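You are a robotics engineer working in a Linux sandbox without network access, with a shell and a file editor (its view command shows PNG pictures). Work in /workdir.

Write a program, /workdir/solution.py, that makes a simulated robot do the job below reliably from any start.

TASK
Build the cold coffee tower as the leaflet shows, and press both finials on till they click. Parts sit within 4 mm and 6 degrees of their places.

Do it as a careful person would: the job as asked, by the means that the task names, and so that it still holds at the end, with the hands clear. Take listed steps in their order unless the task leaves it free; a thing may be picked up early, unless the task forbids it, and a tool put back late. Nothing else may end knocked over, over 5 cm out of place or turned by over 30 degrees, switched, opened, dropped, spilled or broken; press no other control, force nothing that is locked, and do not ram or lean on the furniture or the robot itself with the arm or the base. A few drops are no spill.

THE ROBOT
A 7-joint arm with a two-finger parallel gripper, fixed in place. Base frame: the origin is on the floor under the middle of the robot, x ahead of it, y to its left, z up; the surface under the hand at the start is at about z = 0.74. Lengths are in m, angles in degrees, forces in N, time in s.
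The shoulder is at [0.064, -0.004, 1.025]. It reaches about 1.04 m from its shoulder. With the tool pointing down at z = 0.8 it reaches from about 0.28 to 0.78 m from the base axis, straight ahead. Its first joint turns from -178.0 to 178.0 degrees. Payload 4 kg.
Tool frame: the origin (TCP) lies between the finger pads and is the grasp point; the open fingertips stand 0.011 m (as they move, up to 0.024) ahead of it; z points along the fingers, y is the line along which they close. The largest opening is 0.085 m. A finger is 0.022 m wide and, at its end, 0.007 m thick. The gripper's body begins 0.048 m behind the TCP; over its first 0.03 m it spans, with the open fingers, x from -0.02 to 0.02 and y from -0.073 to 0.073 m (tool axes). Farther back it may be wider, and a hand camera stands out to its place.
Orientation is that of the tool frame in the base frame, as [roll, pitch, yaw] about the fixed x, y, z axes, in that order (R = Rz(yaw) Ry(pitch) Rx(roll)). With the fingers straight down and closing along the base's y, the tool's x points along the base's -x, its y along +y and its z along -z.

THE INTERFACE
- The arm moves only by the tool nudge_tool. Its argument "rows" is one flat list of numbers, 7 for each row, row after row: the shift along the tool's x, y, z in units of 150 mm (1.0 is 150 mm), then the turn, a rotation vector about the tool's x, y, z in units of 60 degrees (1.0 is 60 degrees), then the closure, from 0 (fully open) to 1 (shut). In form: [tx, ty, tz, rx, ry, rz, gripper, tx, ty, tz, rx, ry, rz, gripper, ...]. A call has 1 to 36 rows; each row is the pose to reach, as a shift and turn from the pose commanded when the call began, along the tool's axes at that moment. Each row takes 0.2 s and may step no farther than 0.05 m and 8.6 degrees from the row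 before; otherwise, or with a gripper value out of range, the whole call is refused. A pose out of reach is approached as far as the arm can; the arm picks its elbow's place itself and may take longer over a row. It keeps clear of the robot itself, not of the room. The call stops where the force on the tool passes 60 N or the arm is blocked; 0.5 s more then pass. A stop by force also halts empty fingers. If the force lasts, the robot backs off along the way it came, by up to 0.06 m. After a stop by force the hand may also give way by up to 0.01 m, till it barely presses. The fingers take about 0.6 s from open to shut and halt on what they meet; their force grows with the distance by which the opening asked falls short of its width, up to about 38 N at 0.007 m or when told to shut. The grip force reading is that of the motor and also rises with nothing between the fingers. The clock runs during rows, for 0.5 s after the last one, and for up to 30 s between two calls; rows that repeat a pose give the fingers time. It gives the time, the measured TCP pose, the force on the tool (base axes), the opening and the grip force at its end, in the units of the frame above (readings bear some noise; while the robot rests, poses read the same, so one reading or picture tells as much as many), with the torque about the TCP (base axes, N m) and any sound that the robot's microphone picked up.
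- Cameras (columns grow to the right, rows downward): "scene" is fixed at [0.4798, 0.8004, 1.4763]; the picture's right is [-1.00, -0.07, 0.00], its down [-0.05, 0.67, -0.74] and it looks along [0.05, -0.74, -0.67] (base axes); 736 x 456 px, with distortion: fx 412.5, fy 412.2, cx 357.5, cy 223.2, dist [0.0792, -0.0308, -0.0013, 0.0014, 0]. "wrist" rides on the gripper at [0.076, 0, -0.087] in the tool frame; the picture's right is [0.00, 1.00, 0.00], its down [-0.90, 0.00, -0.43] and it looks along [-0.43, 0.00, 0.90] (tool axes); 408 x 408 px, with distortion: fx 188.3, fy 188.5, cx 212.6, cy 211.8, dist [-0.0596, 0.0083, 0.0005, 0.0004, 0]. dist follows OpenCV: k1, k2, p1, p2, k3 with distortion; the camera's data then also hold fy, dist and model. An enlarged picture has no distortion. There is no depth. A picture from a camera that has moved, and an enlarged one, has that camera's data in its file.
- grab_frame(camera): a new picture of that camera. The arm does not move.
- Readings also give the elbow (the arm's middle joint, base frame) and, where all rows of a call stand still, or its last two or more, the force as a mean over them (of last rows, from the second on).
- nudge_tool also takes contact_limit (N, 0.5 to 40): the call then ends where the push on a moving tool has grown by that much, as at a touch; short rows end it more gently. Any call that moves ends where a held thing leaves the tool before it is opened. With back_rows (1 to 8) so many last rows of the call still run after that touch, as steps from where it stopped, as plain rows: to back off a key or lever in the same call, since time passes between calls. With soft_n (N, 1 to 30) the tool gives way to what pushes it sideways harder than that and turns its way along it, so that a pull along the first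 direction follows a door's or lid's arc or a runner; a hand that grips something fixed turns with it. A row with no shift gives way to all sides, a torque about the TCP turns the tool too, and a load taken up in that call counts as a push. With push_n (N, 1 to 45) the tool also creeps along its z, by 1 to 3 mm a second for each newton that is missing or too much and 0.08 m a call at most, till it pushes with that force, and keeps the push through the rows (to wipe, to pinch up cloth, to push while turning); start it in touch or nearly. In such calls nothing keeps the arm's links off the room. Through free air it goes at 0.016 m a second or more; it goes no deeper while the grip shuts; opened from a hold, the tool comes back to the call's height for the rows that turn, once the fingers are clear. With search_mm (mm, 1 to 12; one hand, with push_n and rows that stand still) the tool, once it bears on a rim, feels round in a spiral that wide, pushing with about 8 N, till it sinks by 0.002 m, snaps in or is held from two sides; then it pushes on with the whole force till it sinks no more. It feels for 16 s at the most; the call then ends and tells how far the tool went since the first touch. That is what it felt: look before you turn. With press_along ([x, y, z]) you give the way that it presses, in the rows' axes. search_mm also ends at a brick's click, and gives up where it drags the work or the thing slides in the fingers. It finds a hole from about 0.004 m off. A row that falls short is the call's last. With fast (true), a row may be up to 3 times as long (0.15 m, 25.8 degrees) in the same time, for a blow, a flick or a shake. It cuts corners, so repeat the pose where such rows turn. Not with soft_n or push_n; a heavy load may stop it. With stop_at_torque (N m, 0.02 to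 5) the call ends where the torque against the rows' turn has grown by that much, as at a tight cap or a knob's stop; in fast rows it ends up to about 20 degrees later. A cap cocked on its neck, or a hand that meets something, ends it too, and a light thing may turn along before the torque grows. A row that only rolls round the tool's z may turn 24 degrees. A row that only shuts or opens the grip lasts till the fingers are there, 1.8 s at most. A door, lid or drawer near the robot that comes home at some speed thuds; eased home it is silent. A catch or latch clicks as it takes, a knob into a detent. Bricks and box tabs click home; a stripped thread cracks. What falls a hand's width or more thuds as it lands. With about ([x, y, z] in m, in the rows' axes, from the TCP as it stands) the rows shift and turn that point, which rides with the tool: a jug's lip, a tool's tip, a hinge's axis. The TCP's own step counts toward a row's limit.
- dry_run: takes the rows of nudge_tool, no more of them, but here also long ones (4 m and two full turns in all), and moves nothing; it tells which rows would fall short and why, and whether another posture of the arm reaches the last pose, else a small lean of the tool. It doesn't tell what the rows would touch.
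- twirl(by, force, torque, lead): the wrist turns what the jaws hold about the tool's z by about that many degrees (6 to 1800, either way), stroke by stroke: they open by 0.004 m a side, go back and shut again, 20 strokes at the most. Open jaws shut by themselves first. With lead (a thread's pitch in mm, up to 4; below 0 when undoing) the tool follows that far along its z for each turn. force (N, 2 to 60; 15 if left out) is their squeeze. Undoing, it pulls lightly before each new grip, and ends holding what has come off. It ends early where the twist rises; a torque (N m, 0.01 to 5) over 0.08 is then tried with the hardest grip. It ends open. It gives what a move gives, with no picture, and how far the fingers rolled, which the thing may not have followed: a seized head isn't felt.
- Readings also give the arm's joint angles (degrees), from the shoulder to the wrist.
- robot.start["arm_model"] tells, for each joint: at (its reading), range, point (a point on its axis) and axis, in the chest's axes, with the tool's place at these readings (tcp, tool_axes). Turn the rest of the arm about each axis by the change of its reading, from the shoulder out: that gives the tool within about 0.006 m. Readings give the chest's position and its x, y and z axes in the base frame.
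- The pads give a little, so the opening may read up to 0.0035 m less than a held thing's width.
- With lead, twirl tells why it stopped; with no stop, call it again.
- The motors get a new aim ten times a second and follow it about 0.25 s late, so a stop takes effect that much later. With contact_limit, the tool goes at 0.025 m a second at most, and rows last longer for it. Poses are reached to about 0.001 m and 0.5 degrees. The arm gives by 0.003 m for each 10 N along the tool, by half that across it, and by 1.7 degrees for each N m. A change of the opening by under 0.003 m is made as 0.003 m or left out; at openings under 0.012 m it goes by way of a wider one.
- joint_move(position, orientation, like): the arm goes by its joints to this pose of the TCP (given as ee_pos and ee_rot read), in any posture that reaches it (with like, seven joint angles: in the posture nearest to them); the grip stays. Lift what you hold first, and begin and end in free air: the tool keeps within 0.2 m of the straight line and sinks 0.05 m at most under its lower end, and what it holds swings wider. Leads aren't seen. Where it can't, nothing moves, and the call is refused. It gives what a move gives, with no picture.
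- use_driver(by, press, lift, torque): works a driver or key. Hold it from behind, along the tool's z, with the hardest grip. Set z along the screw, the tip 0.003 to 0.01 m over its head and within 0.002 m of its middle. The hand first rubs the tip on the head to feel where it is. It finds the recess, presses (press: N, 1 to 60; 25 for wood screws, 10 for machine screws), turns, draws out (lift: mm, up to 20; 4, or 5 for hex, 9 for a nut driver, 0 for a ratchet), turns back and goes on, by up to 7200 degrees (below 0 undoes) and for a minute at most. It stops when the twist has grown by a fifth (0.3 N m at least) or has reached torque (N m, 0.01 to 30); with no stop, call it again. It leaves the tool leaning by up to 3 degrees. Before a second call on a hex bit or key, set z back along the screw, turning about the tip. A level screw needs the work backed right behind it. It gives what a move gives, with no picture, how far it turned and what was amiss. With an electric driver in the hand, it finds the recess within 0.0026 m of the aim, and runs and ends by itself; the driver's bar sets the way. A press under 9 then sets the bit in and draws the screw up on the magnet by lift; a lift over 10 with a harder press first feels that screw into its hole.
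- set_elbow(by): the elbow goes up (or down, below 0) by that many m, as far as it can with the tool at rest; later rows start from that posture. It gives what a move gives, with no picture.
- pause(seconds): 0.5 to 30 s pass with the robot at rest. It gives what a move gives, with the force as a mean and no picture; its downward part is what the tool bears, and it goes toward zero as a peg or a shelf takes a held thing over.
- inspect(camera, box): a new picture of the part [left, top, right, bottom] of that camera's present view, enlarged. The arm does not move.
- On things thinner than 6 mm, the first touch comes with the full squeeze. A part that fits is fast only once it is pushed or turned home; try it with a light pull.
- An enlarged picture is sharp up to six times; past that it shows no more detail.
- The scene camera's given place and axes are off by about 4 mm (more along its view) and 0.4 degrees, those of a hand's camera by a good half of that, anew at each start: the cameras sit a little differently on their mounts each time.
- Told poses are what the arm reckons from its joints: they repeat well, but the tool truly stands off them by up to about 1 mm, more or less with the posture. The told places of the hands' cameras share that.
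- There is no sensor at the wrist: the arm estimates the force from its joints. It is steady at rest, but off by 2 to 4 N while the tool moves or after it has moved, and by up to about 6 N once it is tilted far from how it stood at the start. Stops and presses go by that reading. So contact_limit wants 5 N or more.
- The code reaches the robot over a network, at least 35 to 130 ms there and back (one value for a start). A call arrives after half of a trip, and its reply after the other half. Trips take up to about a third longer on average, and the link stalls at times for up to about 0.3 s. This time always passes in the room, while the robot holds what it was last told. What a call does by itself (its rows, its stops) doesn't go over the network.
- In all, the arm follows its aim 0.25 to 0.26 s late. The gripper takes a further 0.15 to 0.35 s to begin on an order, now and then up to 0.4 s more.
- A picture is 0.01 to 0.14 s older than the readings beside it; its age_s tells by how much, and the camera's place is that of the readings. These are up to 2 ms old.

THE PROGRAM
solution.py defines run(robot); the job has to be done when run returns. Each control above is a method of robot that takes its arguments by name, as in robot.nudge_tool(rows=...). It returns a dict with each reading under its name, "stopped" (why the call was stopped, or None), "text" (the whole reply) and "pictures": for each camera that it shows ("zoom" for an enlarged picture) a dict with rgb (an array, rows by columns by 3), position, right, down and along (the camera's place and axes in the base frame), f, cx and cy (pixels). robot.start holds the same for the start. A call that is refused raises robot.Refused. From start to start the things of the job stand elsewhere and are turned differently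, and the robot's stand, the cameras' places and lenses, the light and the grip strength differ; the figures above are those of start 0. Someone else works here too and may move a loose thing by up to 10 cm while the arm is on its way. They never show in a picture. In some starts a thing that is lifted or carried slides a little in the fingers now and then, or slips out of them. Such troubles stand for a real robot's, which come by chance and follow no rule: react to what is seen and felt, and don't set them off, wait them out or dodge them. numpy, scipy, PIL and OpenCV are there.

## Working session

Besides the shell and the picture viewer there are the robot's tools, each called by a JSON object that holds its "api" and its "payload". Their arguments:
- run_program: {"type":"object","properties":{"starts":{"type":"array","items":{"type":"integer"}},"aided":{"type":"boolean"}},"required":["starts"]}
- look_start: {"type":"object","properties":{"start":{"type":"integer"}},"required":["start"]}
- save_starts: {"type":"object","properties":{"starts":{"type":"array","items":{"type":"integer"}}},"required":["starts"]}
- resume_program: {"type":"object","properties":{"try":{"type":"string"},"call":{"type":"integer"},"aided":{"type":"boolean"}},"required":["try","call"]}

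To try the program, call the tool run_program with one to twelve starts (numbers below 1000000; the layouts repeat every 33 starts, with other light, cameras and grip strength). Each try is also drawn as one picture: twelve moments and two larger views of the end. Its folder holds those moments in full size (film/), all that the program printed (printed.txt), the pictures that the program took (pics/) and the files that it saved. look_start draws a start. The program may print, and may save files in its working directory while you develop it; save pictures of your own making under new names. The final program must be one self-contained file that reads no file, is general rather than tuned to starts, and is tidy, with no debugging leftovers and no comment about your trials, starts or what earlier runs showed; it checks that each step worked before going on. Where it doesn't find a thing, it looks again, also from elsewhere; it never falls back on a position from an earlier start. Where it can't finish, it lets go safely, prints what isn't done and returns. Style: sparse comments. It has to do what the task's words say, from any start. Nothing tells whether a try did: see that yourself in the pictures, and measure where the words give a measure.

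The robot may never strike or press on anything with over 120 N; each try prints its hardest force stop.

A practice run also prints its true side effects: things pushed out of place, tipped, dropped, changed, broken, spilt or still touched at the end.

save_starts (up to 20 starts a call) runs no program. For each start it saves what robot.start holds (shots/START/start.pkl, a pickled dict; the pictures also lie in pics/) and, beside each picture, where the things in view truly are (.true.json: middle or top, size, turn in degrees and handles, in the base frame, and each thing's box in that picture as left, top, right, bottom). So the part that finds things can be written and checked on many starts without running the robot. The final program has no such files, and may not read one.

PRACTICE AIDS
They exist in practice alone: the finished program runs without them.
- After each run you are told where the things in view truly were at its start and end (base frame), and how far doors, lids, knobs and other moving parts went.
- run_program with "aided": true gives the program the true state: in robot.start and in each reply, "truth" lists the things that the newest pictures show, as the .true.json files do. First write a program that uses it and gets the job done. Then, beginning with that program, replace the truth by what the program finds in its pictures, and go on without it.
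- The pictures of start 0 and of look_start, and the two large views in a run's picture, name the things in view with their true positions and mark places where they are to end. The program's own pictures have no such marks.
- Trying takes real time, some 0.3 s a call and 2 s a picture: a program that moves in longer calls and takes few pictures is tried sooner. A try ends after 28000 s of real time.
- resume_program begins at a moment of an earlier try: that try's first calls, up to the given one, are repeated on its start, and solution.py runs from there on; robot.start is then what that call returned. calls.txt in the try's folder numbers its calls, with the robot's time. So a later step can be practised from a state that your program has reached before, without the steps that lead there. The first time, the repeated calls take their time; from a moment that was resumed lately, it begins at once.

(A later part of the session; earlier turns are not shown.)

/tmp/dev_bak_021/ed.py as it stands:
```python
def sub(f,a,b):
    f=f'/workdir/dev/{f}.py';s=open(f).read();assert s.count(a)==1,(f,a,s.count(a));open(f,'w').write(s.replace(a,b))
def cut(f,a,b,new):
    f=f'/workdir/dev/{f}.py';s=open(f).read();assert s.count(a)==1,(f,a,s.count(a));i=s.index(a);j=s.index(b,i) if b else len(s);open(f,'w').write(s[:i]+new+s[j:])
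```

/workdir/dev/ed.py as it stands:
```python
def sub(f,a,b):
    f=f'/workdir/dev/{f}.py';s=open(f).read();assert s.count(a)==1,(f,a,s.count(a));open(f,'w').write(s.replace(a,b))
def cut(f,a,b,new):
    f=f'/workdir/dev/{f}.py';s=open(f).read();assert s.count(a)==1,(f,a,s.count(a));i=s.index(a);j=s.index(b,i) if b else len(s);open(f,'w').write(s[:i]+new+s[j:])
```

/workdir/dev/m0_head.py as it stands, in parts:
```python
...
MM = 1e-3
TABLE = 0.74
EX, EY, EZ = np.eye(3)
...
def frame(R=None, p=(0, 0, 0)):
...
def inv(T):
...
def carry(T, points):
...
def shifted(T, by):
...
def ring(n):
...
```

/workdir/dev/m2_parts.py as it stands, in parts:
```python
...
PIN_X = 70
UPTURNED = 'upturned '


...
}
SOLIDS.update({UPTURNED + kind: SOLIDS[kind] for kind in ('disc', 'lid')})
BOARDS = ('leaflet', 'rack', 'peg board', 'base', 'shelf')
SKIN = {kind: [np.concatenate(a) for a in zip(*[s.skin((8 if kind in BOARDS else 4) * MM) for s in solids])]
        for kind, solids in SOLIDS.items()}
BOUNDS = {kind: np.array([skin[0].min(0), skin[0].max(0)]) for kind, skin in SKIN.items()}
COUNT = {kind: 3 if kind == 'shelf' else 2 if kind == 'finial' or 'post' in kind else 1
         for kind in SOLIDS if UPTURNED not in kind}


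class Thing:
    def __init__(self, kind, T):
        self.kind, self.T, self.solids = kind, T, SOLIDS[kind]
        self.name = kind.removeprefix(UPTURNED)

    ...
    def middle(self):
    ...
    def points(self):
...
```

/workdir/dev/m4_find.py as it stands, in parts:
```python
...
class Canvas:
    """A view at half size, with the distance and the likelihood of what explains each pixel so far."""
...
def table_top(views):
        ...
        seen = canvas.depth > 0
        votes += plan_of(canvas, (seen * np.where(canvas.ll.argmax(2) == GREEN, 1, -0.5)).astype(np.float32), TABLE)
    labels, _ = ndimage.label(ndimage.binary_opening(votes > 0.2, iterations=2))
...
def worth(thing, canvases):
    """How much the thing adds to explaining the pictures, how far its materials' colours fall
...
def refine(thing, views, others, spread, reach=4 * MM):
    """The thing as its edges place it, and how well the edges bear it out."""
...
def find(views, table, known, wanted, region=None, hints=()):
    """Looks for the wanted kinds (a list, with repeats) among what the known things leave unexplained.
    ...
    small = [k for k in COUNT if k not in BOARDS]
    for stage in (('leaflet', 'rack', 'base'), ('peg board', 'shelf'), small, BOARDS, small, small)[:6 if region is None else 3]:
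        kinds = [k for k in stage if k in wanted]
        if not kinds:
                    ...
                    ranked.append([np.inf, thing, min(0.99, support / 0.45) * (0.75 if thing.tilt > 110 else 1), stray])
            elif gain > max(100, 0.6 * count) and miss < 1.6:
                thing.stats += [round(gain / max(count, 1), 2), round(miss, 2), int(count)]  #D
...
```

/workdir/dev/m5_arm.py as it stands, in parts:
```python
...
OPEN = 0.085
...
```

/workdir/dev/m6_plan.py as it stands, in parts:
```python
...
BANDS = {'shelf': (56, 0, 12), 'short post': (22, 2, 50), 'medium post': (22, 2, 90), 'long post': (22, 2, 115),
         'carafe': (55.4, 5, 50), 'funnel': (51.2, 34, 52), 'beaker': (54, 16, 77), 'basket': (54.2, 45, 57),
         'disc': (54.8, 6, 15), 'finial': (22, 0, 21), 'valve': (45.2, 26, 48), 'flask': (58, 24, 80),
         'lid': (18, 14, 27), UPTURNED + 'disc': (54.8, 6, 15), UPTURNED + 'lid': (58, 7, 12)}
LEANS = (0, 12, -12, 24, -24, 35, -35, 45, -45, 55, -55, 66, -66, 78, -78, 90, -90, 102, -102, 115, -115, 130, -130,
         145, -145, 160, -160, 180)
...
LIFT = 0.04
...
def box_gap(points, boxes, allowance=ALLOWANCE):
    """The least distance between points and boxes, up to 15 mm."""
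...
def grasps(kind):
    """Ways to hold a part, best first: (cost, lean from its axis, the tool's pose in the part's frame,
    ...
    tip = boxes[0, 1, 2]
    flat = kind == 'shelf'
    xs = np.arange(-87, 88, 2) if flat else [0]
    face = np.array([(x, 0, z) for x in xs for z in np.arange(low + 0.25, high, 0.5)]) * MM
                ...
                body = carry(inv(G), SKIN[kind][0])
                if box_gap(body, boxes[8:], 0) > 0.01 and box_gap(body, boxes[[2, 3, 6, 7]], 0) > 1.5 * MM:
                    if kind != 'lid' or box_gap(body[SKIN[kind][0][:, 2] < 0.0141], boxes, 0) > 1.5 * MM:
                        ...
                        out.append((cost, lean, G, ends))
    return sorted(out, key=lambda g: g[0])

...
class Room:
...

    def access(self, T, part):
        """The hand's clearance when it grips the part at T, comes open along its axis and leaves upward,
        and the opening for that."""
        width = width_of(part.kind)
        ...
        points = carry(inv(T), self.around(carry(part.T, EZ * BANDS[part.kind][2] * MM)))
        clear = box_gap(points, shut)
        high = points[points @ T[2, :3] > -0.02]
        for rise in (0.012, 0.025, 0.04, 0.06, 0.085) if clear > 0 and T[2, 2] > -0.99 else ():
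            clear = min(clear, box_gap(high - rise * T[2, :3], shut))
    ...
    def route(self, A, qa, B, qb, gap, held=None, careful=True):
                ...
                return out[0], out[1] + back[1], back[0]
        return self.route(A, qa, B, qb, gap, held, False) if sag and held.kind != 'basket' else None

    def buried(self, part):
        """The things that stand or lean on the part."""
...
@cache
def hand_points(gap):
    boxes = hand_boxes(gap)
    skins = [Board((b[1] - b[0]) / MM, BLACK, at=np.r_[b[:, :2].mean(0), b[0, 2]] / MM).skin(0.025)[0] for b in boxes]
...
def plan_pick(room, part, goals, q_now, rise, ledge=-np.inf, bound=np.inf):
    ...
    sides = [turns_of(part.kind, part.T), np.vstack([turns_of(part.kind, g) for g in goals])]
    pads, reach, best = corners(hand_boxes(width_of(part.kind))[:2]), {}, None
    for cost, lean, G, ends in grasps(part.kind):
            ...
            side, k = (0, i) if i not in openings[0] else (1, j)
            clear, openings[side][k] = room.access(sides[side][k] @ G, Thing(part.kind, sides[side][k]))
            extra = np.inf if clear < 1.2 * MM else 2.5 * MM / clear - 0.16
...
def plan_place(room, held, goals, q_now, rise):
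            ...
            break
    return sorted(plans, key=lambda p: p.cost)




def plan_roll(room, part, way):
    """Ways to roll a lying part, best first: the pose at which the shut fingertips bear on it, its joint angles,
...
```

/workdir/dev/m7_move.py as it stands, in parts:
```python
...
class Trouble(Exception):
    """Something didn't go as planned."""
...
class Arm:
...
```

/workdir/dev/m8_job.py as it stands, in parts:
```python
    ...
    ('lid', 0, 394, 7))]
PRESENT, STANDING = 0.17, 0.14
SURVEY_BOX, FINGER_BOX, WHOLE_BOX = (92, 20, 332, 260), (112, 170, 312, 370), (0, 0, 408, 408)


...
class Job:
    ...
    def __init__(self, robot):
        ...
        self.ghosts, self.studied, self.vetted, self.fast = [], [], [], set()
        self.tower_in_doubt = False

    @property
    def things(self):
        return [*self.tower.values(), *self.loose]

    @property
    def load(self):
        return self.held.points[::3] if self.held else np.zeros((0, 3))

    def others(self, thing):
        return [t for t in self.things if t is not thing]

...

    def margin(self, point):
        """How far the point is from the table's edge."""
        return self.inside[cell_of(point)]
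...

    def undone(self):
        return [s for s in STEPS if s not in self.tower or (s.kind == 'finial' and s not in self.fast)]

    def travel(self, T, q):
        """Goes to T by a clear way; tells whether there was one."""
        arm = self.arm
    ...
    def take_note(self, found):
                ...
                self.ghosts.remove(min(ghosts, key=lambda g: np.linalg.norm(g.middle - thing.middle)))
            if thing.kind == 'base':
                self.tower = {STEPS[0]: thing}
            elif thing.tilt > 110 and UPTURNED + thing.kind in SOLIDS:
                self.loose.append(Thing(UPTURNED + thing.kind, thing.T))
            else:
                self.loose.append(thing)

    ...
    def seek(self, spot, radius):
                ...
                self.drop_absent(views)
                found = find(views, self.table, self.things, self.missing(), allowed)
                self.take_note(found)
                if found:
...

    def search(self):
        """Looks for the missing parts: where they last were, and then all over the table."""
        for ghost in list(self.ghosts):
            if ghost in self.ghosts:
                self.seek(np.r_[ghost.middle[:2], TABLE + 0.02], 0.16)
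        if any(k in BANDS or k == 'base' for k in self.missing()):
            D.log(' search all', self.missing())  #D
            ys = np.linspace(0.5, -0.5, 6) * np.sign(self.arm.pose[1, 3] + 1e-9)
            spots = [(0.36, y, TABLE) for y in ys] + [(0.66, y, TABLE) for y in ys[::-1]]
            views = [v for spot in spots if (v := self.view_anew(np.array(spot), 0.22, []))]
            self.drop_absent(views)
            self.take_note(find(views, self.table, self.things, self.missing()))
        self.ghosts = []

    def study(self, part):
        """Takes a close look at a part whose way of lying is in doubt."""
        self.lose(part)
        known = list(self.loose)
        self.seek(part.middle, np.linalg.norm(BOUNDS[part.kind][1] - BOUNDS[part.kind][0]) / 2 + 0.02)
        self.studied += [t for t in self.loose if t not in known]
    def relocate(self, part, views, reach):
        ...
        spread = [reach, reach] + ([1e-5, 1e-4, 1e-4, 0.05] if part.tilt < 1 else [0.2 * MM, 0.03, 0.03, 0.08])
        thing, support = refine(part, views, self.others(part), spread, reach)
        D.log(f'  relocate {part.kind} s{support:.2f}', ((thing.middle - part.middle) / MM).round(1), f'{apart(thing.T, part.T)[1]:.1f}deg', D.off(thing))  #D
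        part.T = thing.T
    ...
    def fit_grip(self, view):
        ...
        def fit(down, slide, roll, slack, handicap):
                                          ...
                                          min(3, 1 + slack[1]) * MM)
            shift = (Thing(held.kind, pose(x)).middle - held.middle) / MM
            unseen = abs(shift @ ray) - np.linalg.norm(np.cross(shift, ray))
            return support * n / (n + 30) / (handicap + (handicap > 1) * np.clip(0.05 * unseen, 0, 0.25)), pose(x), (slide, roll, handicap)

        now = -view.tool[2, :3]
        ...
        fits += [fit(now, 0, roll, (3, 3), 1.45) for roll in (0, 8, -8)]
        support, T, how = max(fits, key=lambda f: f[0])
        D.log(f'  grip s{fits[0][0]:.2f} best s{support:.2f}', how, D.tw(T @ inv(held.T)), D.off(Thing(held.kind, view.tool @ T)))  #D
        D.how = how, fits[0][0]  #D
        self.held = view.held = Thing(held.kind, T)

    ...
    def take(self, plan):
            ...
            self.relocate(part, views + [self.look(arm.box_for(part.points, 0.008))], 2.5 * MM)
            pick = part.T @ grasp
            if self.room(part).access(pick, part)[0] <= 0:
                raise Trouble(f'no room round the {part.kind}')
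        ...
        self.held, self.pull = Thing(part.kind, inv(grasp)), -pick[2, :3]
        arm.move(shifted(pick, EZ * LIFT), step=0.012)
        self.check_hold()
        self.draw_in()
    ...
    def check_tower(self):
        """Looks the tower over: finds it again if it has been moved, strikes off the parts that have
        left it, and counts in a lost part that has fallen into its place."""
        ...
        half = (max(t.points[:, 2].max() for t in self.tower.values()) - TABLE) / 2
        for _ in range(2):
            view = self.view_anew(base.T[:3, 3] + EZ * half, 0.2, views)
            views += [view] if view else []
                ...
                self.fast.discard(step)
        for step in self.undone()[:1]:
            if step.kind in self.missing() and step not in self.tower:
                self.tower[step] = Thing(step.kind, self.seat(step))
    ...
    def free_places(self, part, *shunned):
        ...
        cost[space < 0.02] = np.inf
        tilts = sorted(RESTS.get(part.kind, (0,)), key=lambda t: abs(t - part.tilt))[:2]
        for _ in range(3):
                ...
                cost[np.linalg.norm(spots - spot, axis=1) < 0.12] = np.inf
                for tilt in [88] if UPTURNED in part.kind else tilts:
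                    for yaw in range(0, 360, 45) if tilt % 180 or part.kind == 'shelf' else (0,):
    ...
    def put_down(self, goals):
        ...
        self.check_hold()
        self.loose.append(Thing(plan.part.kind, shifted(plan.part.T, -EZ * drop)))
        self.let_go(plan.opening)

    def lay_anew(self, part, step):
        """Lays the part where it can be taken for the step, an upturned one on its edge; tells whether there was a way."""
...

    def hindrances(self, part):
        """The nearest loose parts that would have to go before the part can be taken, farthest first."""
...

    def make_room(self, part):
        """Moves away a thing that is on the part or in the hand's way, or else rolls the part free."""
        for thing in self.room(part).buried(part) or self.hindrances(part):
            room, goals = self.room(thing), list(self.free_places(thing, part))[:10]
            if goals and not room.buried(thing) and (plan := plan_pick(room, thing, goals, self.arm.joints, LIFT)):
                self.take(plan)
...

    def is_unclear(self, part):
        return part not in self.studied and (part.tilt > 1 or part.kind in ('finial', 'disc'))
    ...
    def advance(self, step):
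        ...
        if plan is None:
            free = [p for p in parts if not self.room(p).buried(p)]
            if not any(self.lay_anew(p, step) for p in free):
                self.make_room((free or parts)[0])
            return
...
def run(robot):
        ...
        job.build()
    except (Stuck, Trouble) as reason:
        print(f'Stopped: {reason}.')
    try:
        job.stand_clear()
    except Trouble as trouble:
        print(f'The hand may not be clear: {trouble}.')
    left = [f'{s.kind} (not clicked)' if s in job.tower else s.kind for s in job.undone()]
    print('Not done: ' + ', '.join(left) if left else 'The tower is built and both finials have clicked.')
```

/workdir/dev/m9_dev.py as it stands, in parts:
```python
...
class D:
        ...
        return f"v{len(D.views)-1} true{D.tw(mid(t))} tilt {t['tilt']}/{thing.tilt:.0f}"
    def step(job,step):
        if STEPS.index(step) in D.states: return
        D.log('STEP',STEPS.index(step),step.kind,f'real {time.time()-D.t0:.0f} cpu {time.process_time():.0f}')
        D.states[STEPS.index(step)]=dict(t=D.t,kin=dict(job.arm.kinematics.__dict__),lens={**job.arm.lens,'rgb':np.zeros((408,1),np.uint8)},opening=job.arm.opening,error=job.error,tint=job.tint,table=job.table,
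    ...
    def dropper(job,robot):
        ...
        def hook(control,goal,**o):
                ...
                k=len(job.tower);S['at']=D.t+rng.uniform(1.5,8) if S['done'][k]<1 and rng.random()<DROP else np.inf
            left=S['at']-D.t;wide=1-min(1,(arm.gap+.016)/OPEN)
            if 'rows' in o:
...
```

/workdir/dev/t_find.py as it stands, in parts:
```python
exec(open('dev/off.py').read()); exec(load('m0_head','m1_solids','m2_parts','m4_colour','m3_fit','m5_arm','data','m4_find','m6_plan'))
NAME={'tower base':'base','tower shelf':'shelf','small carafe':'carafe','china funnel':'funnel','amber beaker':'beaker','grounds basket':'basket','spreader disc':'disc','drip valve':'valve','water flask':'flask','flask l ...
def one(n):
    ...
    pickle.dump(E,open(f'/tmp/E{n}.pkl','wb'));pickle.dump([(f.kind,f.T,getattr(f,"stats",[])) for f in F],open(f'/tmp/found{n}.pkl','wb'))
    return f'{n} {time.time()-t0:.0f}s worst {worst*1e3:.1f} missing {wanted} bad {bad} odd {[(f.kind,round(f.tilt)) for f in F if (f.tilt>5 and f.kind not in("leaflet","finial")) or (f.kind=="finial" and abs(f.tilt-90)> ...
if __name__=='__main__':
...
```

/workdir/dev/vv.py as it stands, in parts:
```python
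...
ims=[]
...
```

```bash
cd /workdir; cat > dev/t_reseek.py <<'E'
exec(open('/workdir/dev/st.py').read())
import re
def seeks(run):
    out=[];cur=None
    for l in open(rundir(run)+'/calls_log.txt'):
        m=re.match(r"\d+ +seek (\[.*?\]) \[(.*?)\] ([\d.]+)",l)
        if m: cur=dict(want=eval(m[1]),spot=np.array(m[2].split(),float),r=float(m[3]),views=[],found=[]);out.append(cur);continue
        if cur is None: continue
        if m:=re.match(r"\d+ +view (\d+)",l): cur['views'].append(int(m[1]))
        elif m:=re.match(r"\d+ +found ([a-z ]+) \[(.*?)\] (\d+)",l): cur['found'].append((m[1],np.array(m[2].split(),float),int(m[3])))
        elif not re.match(r"\d+ +(call|text|absent|POSTURE|REFUSED)",l): cur=None
    return out
if __name__=='__main__':
  for run in sys.argv[1:]:
    L=getlog(run);same=0
    for s in seeks(run):
        if len(s['views'])<2: continue
        vs=[mkview(L['views'][i]) for i in s['views'][:3]];known=[*vs[-1].tower.values(),*vs[-1].loose]
        t0=time.time();f=find(vs,L['table'],known,s['want'],np.linalg.norm(GROUND-s['spot'][:2],axis=2)<1.3*s['r']);D.things=vs[-1].truth
        ok=len(f)==len(s['found']) and all(any(t.kind==k and np.linalg.norm(t.middle-m)<.003 and abs(t.tilt-a)<8 for t in f) for k,m,a in s['found'])
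        if ok: same+=1
        else: print(run,s['views'],s['want'],'OLD',s['found'],'NEW',[(t.kind,t.middle.round(3),round(t.tilt),t.stats,D.off(t)) for t in f],f'{time.time()-t0:.0f}s',flush=True)
    print(run,'same',same,flush=True)
E
export OMP_NUM_THREADS=1 OPENBLAS_NUM_THREADS=1
(timeout 560 python3 dev/t_reseek.py 025_start10{0,1,2,3,4,5} 021_start{34,35,41,42,45,48} > /tmp/a.txt 2>&1 & timeout 560 python3 dev/t_reseek.py 025_start10{6,7,8,9} 025_start11{0,1} 021_start{50,55,60,63,65,71} > /tmp/b.txt 2>&1; wait); cat /tmp/a.txt /tmp/b.txt | sed 's/np.float64//g; s/np.float32//g; s/array//g' | cut -c1-330
```

```text
025_start100 [31, 32] ['shelf'] OLD [('shelf', ([ 0.533, -0.064,  0.747]), 2)] NEW [('shelf', ([ 0.532, -0.064,  0.759]), 20, [0.41, '', (3.04), (0.43), 7908], 'v-1 true(0.2 -0.6 1.8) tilt 21/20')] 3s
025_start100 [79, 80] ['shelf'] OLD [('shelf', ([ 0.534, -0.065,  0.747]), 1)] NEW [('shelf', ([ 0.533, -0.065,  0.759]), 20, [0.34, '', (2.83), (0.63), 7052], 'v-1 true(-1.2 -0.4 2.2) tilt 21/20')] 4s
025_start100 [81, 82] ['shelf'] OLD [('shelf', ([ 0.533, -0.065,  0.746]), 2)] NEW [('shelf', ([ 0.533, -0.065,  0.759]), 21, [0.36, '', (2.71), (0.67), 6725], 'v-1 true(-0.5 -0.2 2.1) tilt 21/21')] 3s
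025_start100 [83, 84] ['shelf'] OLD [('shelf', ([ 0.533, -0.064,  0.747]), 1)] NEW [('shelf', ([ 0.533, -0.064,  0.76 ]), 20, [0.38, '', (2.82), (0.62), 7059], 'v-1 true(-0.7 -0.5 1.4) tilt 21/20')] 3s
025_start100 [85, 86] ['shelf'] OLD [('shelf', ([ 0.533, -0.065,  0.746]), 1)] NEW [('shelf', ([ 0.533, -0.064,  0.76 ]), 20, [0.38, '', (2.72), (0.67), 6759], 'v-1 true(-0.6 -0.7 1.2) tilt 21/20')] 3s
025_start100 [87, 88] ['shelf'] OLD [('shelf', ([ 0.534, -0.064,  0.747]), 1)] NEW [('shelf', ([ 0.533, -0.065,  0.76 ]), 20, [0.39, '', (2.82), (0.62), 7096], 'v-1 true(-1.0 -0.5 1.1) tilt 21/20')] 3s
025_start100 [89, 90] ['shelf'] OLD [('shelf', ([ 0.533, -0.065,  0.746]), 1)] NEW [('shelf', ([ 0.533, -0.064,  0.76 ]), 21, [0.36, '', (2.82), (0.54), 6763], 'v-1 true(-0.6 -0.6 1.5) tilt 21/21')] 3s
025_start100 [91, 92] ['shelf'] OLD [('shelf', ([ 0.534, -0.064,  0.747]), 1)] NEW [('shelf', ([ 0.533, -0.065,  0.759]), 20, [0.4, '', (2.8), (0.65), 7073], 'v-1 true(-1.0 -0.4 2.1) tilt 21/20')] 3s
025_start100 [93, 94] ['shelf'] OLD [('shelf', ([ 0.533, -0.064,  0.747]), 1)] NEW [('shelf', ([ 0.533, -0.064,  0.759]), 20, [0.39, '', (2.79), (0.65), 7100], 'v-1 true(-0.9 -0.6 1.7) tilt 21/20')] 3s
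025_start100 [95, 96] ['shelf'] OLD [('shelf', ([ 0.533, -0.064,  0.747]), 1)] NEW [('shelf', ([ 0.533, -0.064,  0.759]), 20, [0.39, '', (2.64), (0.82), 7079], 'v-1 true(-0.6 -0.6 2.0) tilt 21/20')] 3s
025_start100 [97, 98] ['shelf'] OLD [('shelf', ([ 0.533, -0.064,  0.746]), 1)] NEW [('shelf', ([ 0.532, -0.064,  0.76 ]), 21, [0.37, '', (2.54), (0.86), 6767], 'v-1 true(-0.3 -0.8 1.1) tilt 21/21')] 3s
025_start100 [99, 100] ['shelf'] OLD [('shelf', ([ 0.533, -0.064,  0.747]), 1)] NEW [('shelf', ([ 0.532, -0.065,  0.76 ]), 20, [0.39, '', (2.9), (0.52), 7104], 'v-1 true(-0.4 -0.4 1.1) tilt 21/20')] 3s
025_start100 same 2
025_start101 same 4
025_start102 same 6
025_start103 same 6
025_start104 same 4
025_start105 same 18
021_start34 same 4
021_start35 same 3
021_start41 same 3
021_start42 same 6
021_start45 same 6
021_start48 same 3
025_start106 [65, 66, 67] ['long post'] OLD [] NEW [('long post', ([0.611, 0.29 , 0.825]), 12, [0.42, '', (2.17), (0.78), 3147], 'v-1 true(-1.3 0.8 0.0) tilt 12/12')] 2s
025_start106 same 1
025_start107 same 8
025_start108 same 6
025_start109 same 3
025_start110 same 3
025_start111 same 6
021_start50 same 4
021_start55 same 4
021_start60 same 4
021_start63 same 5
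021_start65 same 4
021_start71 [57, 58, 59] ['basket'] OLD [('basket', ([ 0.322, -0.67 ,  0.758]), 148)] NEW [('basket', ([ 0.322, -0.666,  0.768]), 180, [0.41, '', (1.75), (0.72), 3860], 'v-1 true(0.8 0.2 0.3) tilt 180/180')] 4s
021_start71 [60, 61, 62] ['basket'] OLD [] NEW [('basket', ([ 0.322, -0.667,  0.767]), 179, [0.39, '', (1.59), (0.69), 22274], 'v-1 true(0.8 0.7 0.8) tilt 180/179')] 2s
021_start71 [63, 64, 65] ['basket'] OLD [] NEW [('basket', ([ 0.322, -0.667,  0.768]), 179, [0.4, '', (1.75), (0.61), 3637], 'v-1 true(0.8 0.6 0.1) tilt 180/179')] 3s
021_start71 same 2
```

```bash
cd /workdir; cp dev/m*.py dev/bak/
cat > /tmp/e1.py <<'E'
from ed import *
# --- adoption of parts that sit in their place
sub('m8_job',"""            if thing.kind == 'base':
                self.tower = {STEPS[0]: thing}
""","""            if thing.kind == 'base':
                self.tower = {STEPS[0]: thing}
            elif step := next((s for s in self.vacancies() if self.is_seated(thing, s)), None):
                D.log('  adopted', step.kind)  #D
                self.tower[step] = Thing(step.kind, self.seat(step))
""")
sub('m8_job',"""    def travel(self, T, q):
""","""    def vacancies(self):
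        return [s for s in STEPS[1:] if s not in self.tower and all(b in self.tower for b in supports(s))]

    def is_seated(self, thing, step):
        off = (thing.middle - Thing(step.kind, self.seat(step)).middle) / MM
        return (thing.kind == step.kind and thing.tilt < 3 and np.hypot(*off[:2]) < 2.5
                and -2.5 < off[2] < (7 if step.kind == 'finial' else 2.5))

    def travel(self, T, q):
""")
sub('m8_job',"""                found = find(views, self.table, self.things, self.missing(), allowed)
""","""                seated = [Thing(s.kind, self.seat(s)) for s in self.vacancies()]
                found = find(views, self.table, self.things, self.missing(), allowed, seated)
""")
cut('m8_job','''    def search(self):''','''    def study(self''','''    def search(self):
        """Looks for the missing parts: where they last were, on and beside the tower, and then all over the table."""
        for ghost in list(self.ghosts):
            if ghost in self.ghosts:
                self.seek(np.r_[ghost.middle[:2], TABLE + 0.02], 0.16)
        if self.tower:
            for spot, radius in ((EZ * self.height, 0.11), ([0, 0.07, 0.03], 0.13), ([0, -0.07, 0.03], 0.13)):
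                if self.lacks_parts():
                    self.seek(carry(self.tower[STEPS[0]].T, spot), radius)
        if self.lacks_parts():
            D.log(' search all', self.missing())  #D
            ys = np.linspace(0.5, -0.5, 6) * np.sign(self.arm.pose[1, 3] + 1e-9)
            spots = [(0.36, y, TABLE) for y in ys] + [(0.66, y, TABLE) for y in ys[::-1]]
            views = [v for spot in spots if (v := self.view_anew(np.array(spot), 0.22, []))]
            self.drop_absent(views)
            self.take_note(find(views, self.table, self.things, self.missing()))
        self.ghosts = []

''')
sub('m8_job',"""    def undone(self):
""","""    def lacks_parts(self):
        return any(step.kind in self.missing() for step in self.undone())

    def undone(self):
""")
sub('m8_job',"""    def others(self, thing):
""","""    @property
    def height(self):
        return max(t.points[:, 2].max() for t in self.tower.values()) - TABLE

    def others(self, thing):
""")
cut('m8_job','''        """Looks the tower over: finds''','''        for _ in range(2):
            view = self.view_anew(base''','''        """Looks the tower over: finds it again if it has been moved, and strikes off the parts that have left it."""
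        base, views = self.tower[STEPS[0]], []
''')
sub('m8_job',"base.T[:3, 3] + EZ * half, 0.2","base.T[:3, 3] + EZ * self.height / 2, 0.2")
cut('m8_job','''        for step in self.undone()[:1]:
            if step.kind in self.missing()''','''        self.tower_in_doubt = False

    def free''','')
# --- burden / way out
cut('m6_plan','''    def buried(self, part):''','''@cache
def hand_points''','''    def over(self, part):
        """The parts that stand or lean on the part, or hang over it."""
        own = part.points
        tree = cKDTree(own[:, :2])
        out = []
        for thing in self.things:
            if thing.kind in BANDS and thing.middle[2] > part.middle[2] + 3 * MM:
                d, i = tree.query(thing.points[:, :2], k=8, distance_upper_bound=3 * MM)
                above = np.isfinite(d) & (thing.points[:, 2:] > own[i.clip(0, len(own) - 1), 2] + 4 * MM)
                if above.any(1).sum() > 5:
                    out.append(thing)
        return out

    def way_out(self, part):
        """The shift by which the part has to be drawn aside before it can be lifted."""
        def freedom(aside):
            path = np.vstack([np.linspace(0, aside, 8)[1:], aside + EZ * LIFT / 2, aside + EZ * LIFT])
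            gaps = self.tree.query(part.points[::3] + path[:, None], distance_upper_bound=0.04)[0].min(1).clip(0, 0.04)
            return 5 * gaps.min() + gaps.mean()

        return max(ring(16) * 0.07 + EZ * 0.012, key=freedom) if self.over(part) else np.zeros(3)


''')
sub('m6_plan','''    def access(self, T, part):
        """The hand's clearance when it grips the part at T, comes open along its axis and leaves upward,
        and the opening for that."""''','''    def access(self, T, part, aside=np.zeros(3)):
        """The hand's clearance when it comes open along its axis, grips the part at T, draws it aside and
        leaves upward, and the opening for that."""''')
sub('m6_plan','''        clear = box_gap(points, shut)
        high = points[points @ T[2, :3] > -0.02]
''','''        clear = min(box_gap(points - s @ T[:3, :3], shut) for s in np.linspace(0, aside, 7 if aside.any() else 1))
        high = points[points @ T[2, :3] > -0.02] - aside @ T[:3, :3]
''')
sub('m6_plan','''    pads, reach, best = corners''','''    asides = room.way_out(part), np.zeros(3)
    pads, reach, best = corners''')
sub('m6_plan','''room.access(sides[side][k] @ G, Thing(part.kind, sides[side][k]))''','''room.access(sides[side][k] @ G, Thing(part.kind, sides[side][k]), asides[side])''')
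sub('m6_plan','''key=lambda p: p.cost)




''','''key=lambda p: p.cost)


''')
sub('m8_job','''            pick = part.T @ grasp
            if self.room(part).access(pick, part)[0] <= 0:''','''            pick, aside = part.T @ grasp, self.room(part).way_out(part)
            if self.room(part).access(pick, part, aside)[0] <= 0:''')
sub('m8_job','''        arm.move(shifted(pick, EZ * LIFT), step=0.012)
''','''        if aside.any():
            arm.move(shifted(pick, aside), step=0.008)
        arm.move(shifted(pick, aside + EZ * LIFT), step=0.012)
''')
sub('m8_job',"""    def margin(self, point):
""","""    def burden(self, part):
        return [t for t in self.room(part).over(part) if t in self.loose]

    def margin(self, point):
""")
s=open('m8_job.py').read()
s=s.replace('self.room(part).buried(part)','self.burden(part)').replace('self.room(p).buried(p)','self.burden(p)').replace('room.buried(thing)','self.burden(thing)')
open('m8_job.py','w').write(s)
sub('m8_job',"""    except (Stuck, Trouble) as reason:
        print(f'Stopped: {reason}.')
    try:
        job.stand_clear()
    except Trouble as trouble:
        print(f'The hand may not be clear: {trouble}.')
""","""    except Exception as reason:
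        print(f'Stopped: {reason}.')
    try:
        job.stand_clear()
    except Exception as reason:
        print(f'The hand may not be clear: {reason}.')
""")
sub('m9_dev',"(arm.gap+.016)/OPEN","(arm.gap+.03)/OPEN")
sub('m9_dev',"""    def step(job,step):
""","""    def step(job,step):
        if D.t>1500: raise Stuck('practice time cap')
""")
E
cd dev; PYTHONPATH=. python3 /tmp/e1.py; grep -n "buried" *.py | cut -c1-150; cd ..; for r in 112 118 121 122; do echo == $r; grep -n "TROUBLE\|STUCK\|Error\|found" runs/026_start$r/log.txt | tail -6 | cut -c1-160; done
```

```text
t_plan.py:11:            if room.buried(p): continue
t_plan.py:14:            p=[p for p in loose if p.kind==kind][0];out.append(f'NO {kind} {p.middle[:2].round(2)} t{p.tilt:.0f} {[b.kind for b in Room(K
== 112
155:606 TROUBLE no way to take the basket
157:615  found basket [0.433 0.021 0.786] 81 0.4 2.03 1.18 2726
159:626  found basket [0.433 0.021 0.786] 81 0.3 1.79 1.23 13902
160:626 TROUBLE no way to take the basket
162:634  found basket [0.433 0.021 0.786] 80 0.37 1.95 1.25 2711
163:634 STUCK the basket failed too often
== 118
170:621 TROUBLE something has been moved
172:626  found disc [ 0.344 -0.519 0.747] 0
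179:645 TROUBLE the tower is not as it was
195:694  found short post [ 0.634 -0.033 0.8 ] 1 0.31 1.39 1.45 666
196:694 TROUBLE no way to take the short post
200:779 STUCK the short post is not to be found
== 121
8:80  found valve [ 0.66 -0.357 0.756] 53 0.29 3.9 0.16 9461
23:134 TROUBLE practice drop: left the tool
31:153  found basket [ 0.449 -0.242 0.768] 0 0.45 3.19 0.29 2507
32:153  found medium post [ 0.517 -0.066 0.773] 89 0.36 1.91 0.34 1721
34:161  found medium post [ 0.517 -0.066 0.772] 90 0.38 1.68 0.45 6793
89:ValueError: list.remove(x): x not in list
== 122
130:472 TROUBLE practice drop: left the tool
138:497  found basket [ 0.522 -0.227 0.765] 85 0.37 1.57 1.17 3197
140:514  found basket [ 0.521 -0.227 0.765] 84 0.3 1.57 1.24 21736
151:565  found disc [ 0.492 -0.5 0.747] 0
174:640 TROUBLE practice drop: left the tool
184:731 STUCK the long post is not to be found
```

```bash
cd /workdir; sed -i 's/room.buried(p)/room.over(p)/; s/).buried(/).over(/' dev/t_plan.py; cat > dev/t_case.py <<'E'
exec(open('/workdir/dev/st.py').read())
def jobat(run,view):
    L=getlog(run);job=getjob(run,max(L['states']));d=L['views'][view]
    job.tower={Step(*k):Thing(k[0],T) for k,T in d['tower']};job.loose=[Thing(*t) for t in d['loose']];D.things=d['truth']
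    return job,L
def case(run,ids,kind,spot,r=.16,extra=None):
    job,L=jobat(run,ids[-1]);vs=[mkview(L['views'][i]) for i in ids]
    if extra: extra(job)
    f=find(vs,L['table'],job.things,[kind],np.linalg.norm(GROUND-spot[:2],axis=2)<1.3*r,[Thing(s.kind,job.seat(s)) for s in job.vacancies()])
    for t in f: print(run,t.kind,t.middle,round(t.tilt),t.stats,D.off(t))
    if not f: print(run,'none');return job,None
    job.take_note(f);part=job.loose[-1];step=next(s for s in job.undone() if s.kind==kind);room=job.room(part)
    print('  over',[t.kind for t in room.over(part)],'aside',room.way_out(part),'in base',carry(inv(job.tower[STEPS[0]].T),part.middle))
    t0=time.time();p=job.plan_for(part,step);print('  direct',p and round(p.cost,1),f'{time.time()-t0:.1f}s')
    p=plan_pick(room,part,[part.T],job.arm.joints,LIFT);print('  any',p and round(p.cost,1),f'{time.time()-t0:.1f}s')
    return job,part
E
for r in 112 118 121 122; do echo == $r; grep -n "seek\|view\|found" runs/026_start$r/calls_log.txt | tail -$([ $r = 122 ] && echo 22 || echo 8) | cut -c1-110 | tr '\n' ';'; done; grep -n "seek\|view\|found" runs/026_start118/calls_log.txt | grep -B6 "694  found" | cut -c1-100
```

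```text
== 112
573:615  seek ['basket'] [0.433 0.021 0.786] 0.06772978640549164;575:619  view 101;579:626  view 102;580:626  found basket [0.433 0.021 0.786] 81 0.3 1.79 1.23 13902;582:626  seek ['basket'] [0.433 0.021 0.76 ] 0.16;584:630  view 103;587:634  view 104;588:634  found basket [0.433 0.021 0.786] 80 0.37 1.95 1.25 2711;== 118
752:765  view 139;754:768  view 140;756:770  view 141;758:772  view 142;760:775  view 143;762:777  view 144;764:779  view 145;765:779 STUCK the short post is not to be found;== 121
179:189  view 34;192:199  view 35;205:208  view 36;218:218  view 37;231:228  view 38;243:240  view 39;249:242  view 40;253:244  view 41;== 122
682:680  view 111;684:682  view 112;686:685  view 113;688:687  view 114;690:689  view 115;692:691  view 116;694:693  view 117;696:695  view 118;698:698  view 119;701:704  view 120;703:706  view 121;705:708  view 122;707:711  view 123;709:714  view 124;711:716  view 125;713:718  view 126;715:721  view 127;717:724  view 128;719:726  view 129;721:729  view 130;723:731  view 131;724:731 STUCK the long post is not to be found;686:678  view 114
692:681  view 115
696:684  view 116
699:684  seek ['short post'] [ 0.637 -0.063 0.76 ] 0.16
701:687  view 117
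705:694  view 118
706:694  found short post [ 0.634 -0.033 0.8 ] 1 0.31 1.39 1.45 666
```

```bash
cd /workdir; grep -n "seek\|view\|found" runs/026_start122/calls_log.txt | grep -A5 "seek \['long" | cut -c1-100 | tail -7 | tr '\n' ';'; grep -n "seek\|view\|found" runs/026_start121/calls_log.txt | grep -B3 "161  found" | cut -c1-100| tr '\n' ';'; grep -n "seek\|view\|found" runs/026_start118/calls_log.txt | grep -A4 "694  seek" | cut -c1-100| tr '\n' ';'
```

```text
667:657  seek ['long post'] [ 0.632 -0.057 0.76 ] 0.16;669:662  view 105;671:665  view 106;673:670  view 107;676:674  view 108;678:676  view 109;142:153  seek ['medium post'] [ 0.517 -0.066 0.772] 0.08195900570160478;144:158  view 29;146:161  view 30;147:161  found medium post [ 0.517 -0.066 0.772] 90 0.38 1.68 0.45 6793;708:694  seek ['short post'] [ 0.634 -0.033 0.76 ] 0.16;710:700  view 119;712:702  view 120;714:710  view 121;717:717  view 122;
```

```bash
cd /workdir; export OMP_NUM_THREADS=1 OPENBLAS_NUM_THREADS=1; cat > /tmp/c1.py <<'E'
exec(open('/workdir/dev/t_case.py').read())
case('026_start112',[101,102],'basket',np.array([.433,.021]))
case('026_start121',[29,30],'medium post',np.array([.517,-.066]))
case('026_start118',[119,120,121],'short post',np.array([.634,-.033]))
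case('026_start122',[105,106,107],'long post',np.array([.632,-.057]))
L=getlog('026_start122');print([ (t['name'],t['centre'],t['tilt']) for t in L['views'][-1]['truth'] if 'long' in t['name']], [ (t['name'],t['centre'],t['tilt']) for v in L['views'][105:110] for t in v['truth'] if 'long' in t['name']])
E
python3 /tmp/c1.py 2>&1 | sed 's/np.float64//g; s/np.float32//g' | cut -c1-400
```

```text
026_start112 basket [0.433 0.021 0.786] 81 [0.3, '', (1.8), (1.23), 13898] v-1 true(-0.2 0.6 -0.3) tilt 81/81
  over ['carafe', 'shelf', 'shelf'] aside [-0.07   0.     0.012] in base [0.038 0.055 0.046]
  direct None 9.7s
  any None 52.4s
026_start121 medium post [ 0.517 -0.066  0.772] 90 [0.38, '', (1.68), (0.45), 6800] v-1 true(-0.8 0.9 1.0) tilt 90/90
  over [] aside [0. 0. 0.] in base [-0.047  0.046  0.031]
  direct 5.4 12.9s
  any 4.4 25.6s
026_start118 none
026_start122 long post [0.575 0.031 0.766] 92 [0.29, '', (2.55), (1.29), 323] v-1 true(2.1 -10.9 6.5) tilt 90/92
  over [] aside [0. 0. 0.] in base [-0.003  0.067  0.026]
  direct 5.2 6.9s
  any 4.9 16.7s
[('long post', [0.577, 0.02, 0.773], 90), ('long post', [0.518, -0.044, 0.998], 0)] [('long post', [0.577, 0.02, 0.773], 90), ('long post', [0.518, -0.044, 0.998], 0), ('long post', [0.577, 0.02, 0.773], 90), ('long post', [0.518, -0.044, 0.998], 0), ('long post', [0.577, 0.02, 0.773], 90), ('long post', [0.518, -0.044, 0.998], 0), ('long post', [0.577, 0.02, 0.773], 90), ('long post', [0.518, -0.
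```

```bash
cd /workdir; export OMP_NUM_THREADS=1 OPENBLAS_NUM_THREADS=1; S=0.6 C=4 python3 dev/vv.py 112:101 112:103p 118:118 118:120p 118:121p 118:122p 122:105p 122:107p; python3 - <<'E'
exec(open('/workdir/dev/st.py').read())
L=getlog('026_start118');print([ (t['name'],t['centre'],t['tilt']) for t in L['views'][120]['truth'] if 'short' in t['name']]); print([(s,T[:3,3].round(3)) for s,T in L['views'][120]['tower']])
E
```

```text
[('short post', [0.5, -0.074, 0.905], 4), ('short post', [0.634, -0.03, 0.802], 0)]
[(('base', 0, 0, 0), array([ 0.566, -0.068,  0.74 ])), (('carafe', 0, 22, 3), array([ 0.565, -0.069,  0.762])), (('medium post', -70, 22, 18), array([ 0.497, -0.074,  0.762])), (('medium post', 70, 22, 18), array([ 0.637, -0.063,  0.762])), (('shelf', 0, 112, 30), array([ 0.567, -0.069,  0.852])), (('funnel', 0, 98, 26), array([ 0.567, -0.069,  0.838])), (('short post', -70, 124, 18), array([ 0.497, -0.074,  0.864])), (('shelf', 0, 174, 30), array([ 0.568, -0.069,  0.914])), (('beaker', 0, 171, 15), array([ 0.567, -0.068,  0.911]))]
```

View /workdir/pics/a.png

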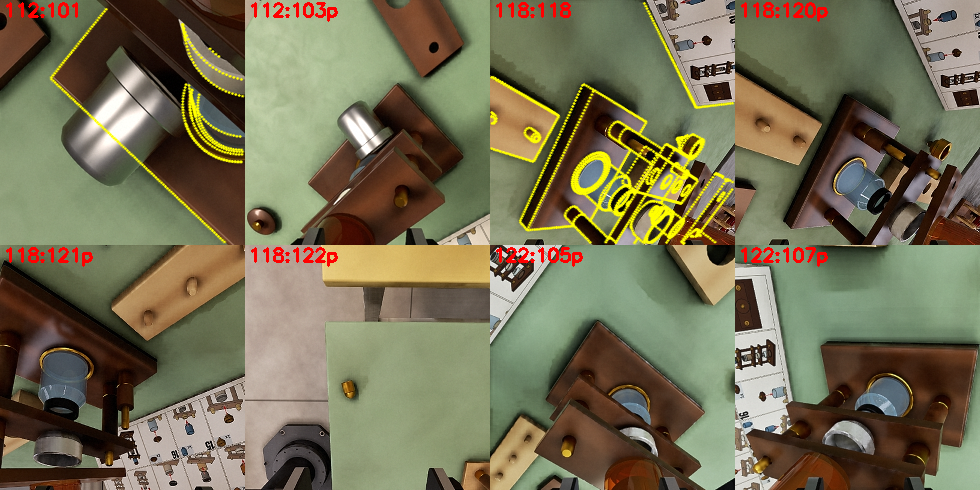

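```bash
cd /workdir; export OMP_NUM_THREADS=1 OPENBLAS_NUM_THREADS=1; cat > /tmp/e2.py <<'E'
from ed import *
sub('m2_parts',"""UPTURNED = 'upturned '
""","""# Parts that have to be taken in a makeshift way and laid down anew count as kinds of their own.
UPTURNED, WEDGED = 'upturned ', 'wedged '
""")
sub('m2_parts',"""SOLIDS.update({UPTURNED + kind: SOLIDS[kind] for kind in ('disc', 'lid')})
BOARDS""","""COUNT = {kind: 3 if kind == 'shelf' else 2 if kind == 'finial' or 'post' in kind else 1 for kind in SOLIDS}
SOLIDS.update({UPTURNED + kind: SOLIDS[kind] for kind in ('disc', 'lid')})
SOLIDS.update({WEDGED + kind: SOLIDS[kind] for kind in ('carafe', 'funnel', 'beaker', 'basket', 'valve', 'flask', 'lid')})
BOARDS""")
sub('m2_parts',"""COUNT = {kind: 3 if kind == 'shelf' else 2 if kind == 'finial' or 'post' in kind else 1
         for kind in SOLIDS if UPTURNED not in kind}
""","")
sub('m2_parts',"kind.removeprefix(UPTURNED)","kind.removeprefix(UPTURNED).removeprefix(WEDGED)")
sub('m6_plan',"""UPTURNED + 'lid': (58, 7, 12)}
""","""UPTURNED + 'lid': (58, 7, 12),
         WEDGED + 'carafe': (40, 61, 72), WEDGED + 'funnel': (31.4, 17, 26), WEDGED + 'beaker': (31.6, 3, 15),
         WEDGED + 'basket': (46.2, 6, 45), WEDGED + 'valve': (31.2, 17, 26), WEDGED + 'flask': (31.6, 3, 14),
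         WEDGED + 'lid': (58, 7, 12)}
""")
cut('m6_plan',"""                if box_gap(body, boxes[8:], 0) > 0.01""","""    return sorted(out, key=lambda g: g[0])""","""                if (box_gap(body, boxes[8:], 0) > 0.01 and box_gap(body, boxes[[2, 3, 6, 7]], 0) > 1.5 * MM
                        and box_gap(body[wider], boxes, 0) > 1.5 * MM):
                    ends = p[np.r_[p.argmin(0)[::2], p.argmax(0)[::2]]] - EZ * tip
                    cost = 8 / touch + abs(side) / (50 if flat else 25) + (abs(lean) / 60) ** 2 + 0.4 * (not deeper)
                    out.append((cost, lean, G, ends))
""")
sub('m6_plan',"""    flat = kind == 'shelf'
""","""    flat, wider = kind == 'shelf', np.abs(SKIN[kind][0][:, 1]) > (width / 2 + 0.5) * MM
""")
sub('m6_plan',"held.kind != 'basket'","held.name != 'basket'")
sub('m8_job',"RESTS.get(part.kind, (0,)), key","RESTS.get(part.name, (0,)), key")
sub('m8_job',"[88] if UPTURNED in part.kind","[ON_EDGE] if UPTURNED in part.kind")
sub('m8_job',"""PRESENT, STANDING = 0.17, 0.14
""","""PRESENT, STANDING = 0.17, 0.14
ON_EDGE = 88
""")
sub('m8_job',"Thing(plan.part.kind, shifted(plan.part.T, -EZ * drop))","Thing(plan.part.name, shifted(plan.part.T, -EZ * drop))")
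cut('m8_job',"    def lay_anew(self","    def hindrances(",'''    def lay_anew(self, part, step, kind=None):
        """Lays the part where it can be taken for the step, an upturned one on its edge; tells whether there was a way.
        It is gripped as the given kind would be."""
        room, stand_in = self.room(part), Thing(kind or part.kind, part.T)
        if plan_pick(room, stand_in, [part.T], self.arm.joints, LIFT):
            for goal in self.free_places(part):
                if UPTURNED in part.kind or self.plan_for(Thing(part.name, goal), step, 6, part):
                    if plan := plan_pick(room, stand_in, [goal], self.arm.joints, LIFT):
                        part.kind = stand_in.kind
                        self.take(plan._replace(part=part))
                        self.put_down([goal])
                        return True
        return False

''')
cut('m8_job',"    def make_room(self","    def is_unclear(",'''    def work_free(self, part, step):
        """Moves away a thing that is on the part or in the hand's way, or else takes the part by another
        stretch of it, or rolls it free."""
        for thing in self.burden(part) or self.hindrances(part):
            goals = list(self.free_places(thing, part))[:10]
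            if goals and not self.burden(thing) and (plan := plan_pick(self.room(thing), thing, goals, self.arm.joints, LIFT)):
                self.take(plan)
                return self.put_down(goals)
        if WEDGED + part.kind in BANDS and self.lay_anew(part, step, WEDGED + part.kind):
            return
        if part.kind == 'shelf' or abs(part.tilt - 90) > 10 or not self.roll_free(part):
            self.lose(part)
            raise Trouble(f'no way to take the {part.kind}')

''')
sub('m8_job',"self.make_room((free or parts)[0])","self.work_free((free or parts)[0], step)")
E
cat > /tmp/g.py <<'E'
exec(open('/workdir/dev/st.py').read())
print({k:len(grasps(k)) for k in BANDS})
E
python3 /tmp/g.py; cd dev; PYTHONPATH=. python3 /tmp/e2.py; cd ..; python3 /tmp/g.py; grep -n "make_room" dev/*.py | cut -c1-120
cat > /tmp/c1.py <<'E'
exec(open('/workdir/dev/t_case.py').read())
job,part=case('026_start112',[101,102],'basket',np.array([.433,.021]))
t0=time.time();p=plan_pick(job.room(part),Thing('wedged basket',part.T),[part.T],job.arm.joints,LIFT);print(p and p.cost,time.time()-t0)
job,L=jobat('026_start118',121)
for ids in ([117,118],[119,120],[119,120,121]):
    vs=[mkview(L['views'][i]) for i in ids]
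    t=Thing('short post',frame(p=[.634,-.03,.762]));t,s=refine(t,vs,job.things,FLAT)
    print(ids,t.middle,s,worth(t,[Canvas(v,L['table'],job.things) for v in vs]))
E
python3 /tmp/c1.py 2>&1 | sed 's/np.float64//g; s/np.float32//g' | cut -c1-400
```

```text
{'shelf': 370, 'short post': 2686, 'medium post': 3049, 'long post': 3207, 'carafe': 1470, 'funnel': 1236, 'beaker': 1555, 'basket': 982, 'disc': 622, 'finial': 2305, 'valve': 1277, 'flask': 1501, 'lid': 432, 'upturned disc': 622, 'upturned lid': 140}
{'shelf': 370, 'short post': 2686, 'medium post': 3049, 'long post': 3207, 'carafe': 1470, 'funnel': 1236, 'beaker': 1555, 'basket': 982, 'disc': 622, 'finial': 2305, 'valve': 1277, 'flask': 1501, 'lid': 432, 'upturned disc': 622, 'upturned lid': 140, 'wedged carafe': 282, 'wedged funnel': 18, 'wedged beaker': 99, 'wedged basket': 582, 'wedged valve': 16, 'wedged flask': 82, 'wedged lid': 140}
026_start112 basket [0.433 0.021 0.786] 81 [0.3, '', (1.8), (1.23), 13898] v-1 true(-0.2 0.6 -0.3) tilt 81/81
  over ['carafe', 'shelf', 'shelf'] aside [-0.07   0.     0.012] in base [0.038 0.055 0.046]
  direct None 10.2s
  any None 51.9s
7.226827891783718 8.630059003829956
[117, 118] [ 0.634 -0.03   0.802] 0.30946346564648175 ((945.689), (1.4386970463464994), (672.0))
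[119, 120] [ 0.634 -0.03   0.802] 0.3122647988130225 ((993.7292), (1.7004494961781256), (908.0))
[119, 120, 121] [ 0.634 -0.031  0.802] 0.3298157791194567 ((1896.429), (1.704770427834348), (1456.0))
```

```bash
cd /workdir; export OMP_NUM_THREADS=1 OPENBLAS_NUM_THREADS=1; cat > /tmp/e3.py <<'E'
from ed import *
sub('m4_find',"and miss < 1.6:","and miss < max(1.6, 1.2 + trust):")
sub('m4_find',"""    for stage in (('leaflet', 'rack', 'base'), ('peg board', 'shelf'), small, BOARDS, small, small)[:6 if region is None else 3]:
""","""    stages = [('leaflet', 'rack', 'base'), ('peg board', 'shelf'), small]
    for stage in stages + [BOARDS, small, small] * (region is None):
""")
sub('m8_job',"""        thing, support = refine(part, views, self.others(part), spread, reach)
        D.log(f'  relocate {part.kind} s{support:.2f}', ""","""        thing = refine(part, views, self.others(part), spread, reach)[0]
        D.log(f'  relocate {part.kind}', """)
sub('m8_job',""", pose(x), (slide, roll, handicap)
""",""", pose(x)
""")
sub('m8_job',"""        support, T, how = max(fits, key=lambda f: f[0])
        D.log(f'  grip s{fits[0][0]:.2f} best s{support:.2f}', how, D.tw""","""        T = max(fits, key=lambda f: f[0])[1]
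        D.log(f'  grip s{fits[0][0]:.2f} best s{max(f[0] for f in fits):.2f}', D.tw""")
sub('m8_job',"""        D.how = how, fits[0][0]  #D
""","")
E
cd dev; PYTHONPATH=. python3 /tmp/e3.py; cd ..
(timeout 570 python3 dev/t_reseek.py 026_start11{2,3,4,5,6,7} > /tmp/a.txt 2>&1 & timeout 570 python3 dev/t_reseek.py 026_start11{8,9} 026_start12{0,1,2,3} > /tmp/b.txt 2>&1; wait); cat /tmp/a.txt /tmp/b.txt | sed 's/np.float64//g; s/np.float32//g; s/array//g; s/026_start//; s/  */ /g' | cut -c1-260
```

```text
112 same 21
113 [79, 80, 81] ['shelf', 'short post'] OLD [('shelf', ([0.488, 0.046, 0.746]), 0), ('short post', ([ 0.318, -0.052, 0.904]), 0)] NEW [('shelf', ([0.483, 0.05 , 0.746]), 0, [0.2, '', (1.92), (1.37), 1290], 'v-1 true(3.7 -4.9 0.3) tilt 180/0'), ('short post', 
113 same 13
114 same 27
115 same 0
116 same 23
117 [92, 93, 94] ['disc'] OLD [] NEW [('disc', ([ 0.576, -0.064, 0.886]), 157, [0.27, 'stray', (0.92), (0.57), 151], 'v-1 true(-94.2 -286.7 -877.3) tilt 180/157')] 5s
117 same 9
118 [119, 120, 121] ['short post'] OLD [] NEW [('short post', ([ 0.634, -0.031, 0.801]), 1, [0.32, '', (1.31), (1.7), 1465], 'v-1 true(-0.1 0.9 0.7) tilt 0/1')] 3s
118 same 7
119 same 5
120 [73, 74] ['short post'] OLD [('short post', ([0.603, 0.272, 0.751]), 90)] NEW [('short post', ([0.613, 0.268, 0.751]), 90, [0.15, '', (2.89), (1.09), 702], 'v-1 true(-11.8 4.8 0.0) tilt 90/90')] 2s
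120 [114, 115] ['basket'] OLD [('basket', ([ 0.345, -0.049, 0.769]), 180)] NEW [] 4s
120 [147, 148] ['long post'] OLD [('long post', ([0.345, 0.28 , 0.758]), 87)] NEW [('long post', ([0.341, 0.28 , 0.756]), 83, [0.27, '', (2.7), (1.2), 275], 'v-1 true(1.9 23.1 -5.4) tilt 90/83')] 2s
120 same 26
121 [27, 28] ['medium post'] OLD [('basket', ([ 0.449, -0.242, 0.768]), 0), ('medium post', ([ 0.517, -0.066, 0.773]), 89)] NEW [('medium post', ([ 0.517, -0.066, 0.771]), 90, [0.35, '', (1.92), (0.32), 1713], 'v-1 true(-0.7 1.1 1.6) tilt 90/90')] 2s
121 same 3
122 [105, 106, 107] ['long post'] OLD [] NEW [('long post', ([0.575, 0.031, 0.766]), 92, [0.29, '', (2.55), (1.29), 323], 'v-1 true(2.1 -10.9 6.5) tilt 90/92')] 4s
122 same 9
123 same 16
```

```bash
cd /workdir; export OMP_NUM_THREADS=1 OPENBLAS_NUM_THREADS=1; cat > /tmp/e3.py <<'E'
from ed import *
sub('m4_find',"gain > max(100, 0.6 * count)","gain > max(400 if stray else 100, 0.6 * count)")
E
cd dev; PYTHONPATH=. python3 /tmp/e3.py; cd ..; grep -B4 -A12 "view 114" runs/026_start120/calls_log.txt | grep -v " call" | cut -c1-150; S=0.7 C=4 python3 dev/vv.py 120:114 120:115 120:116 120:117
```

```text
705  tower (-0.2 0.6 -1.0 -0.1) [-0. 0.7] bask0.14/402 beak0.32/201 shel0.48/208 shor0.32/47 funn0.42/50
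705  presence basket s0.15 g-3.7 n9571 v113 true(-188.6 -111.5 -205.5) tilt 84/0
705  seek ['basket'] [0.517 0.058 0.76 ] 0.16
707  view 114
713  view 115
713  found basket [ 0.345 -0.049 0.769] 180 0.15 1.52 0.58 862
713  seek ['basket'] [ 0.345 -0.049 0.769] 0.06772978640549164
719  view 116
722  view 117
722  found basket [ 0.329 -0.053 0.765] 83 0.36 1.86 0.39 13617
722  take basket c5.6 lean -78 [-3. 9. 62.] q [-37. 32. -6. 135. -24. 24. 77.]
```

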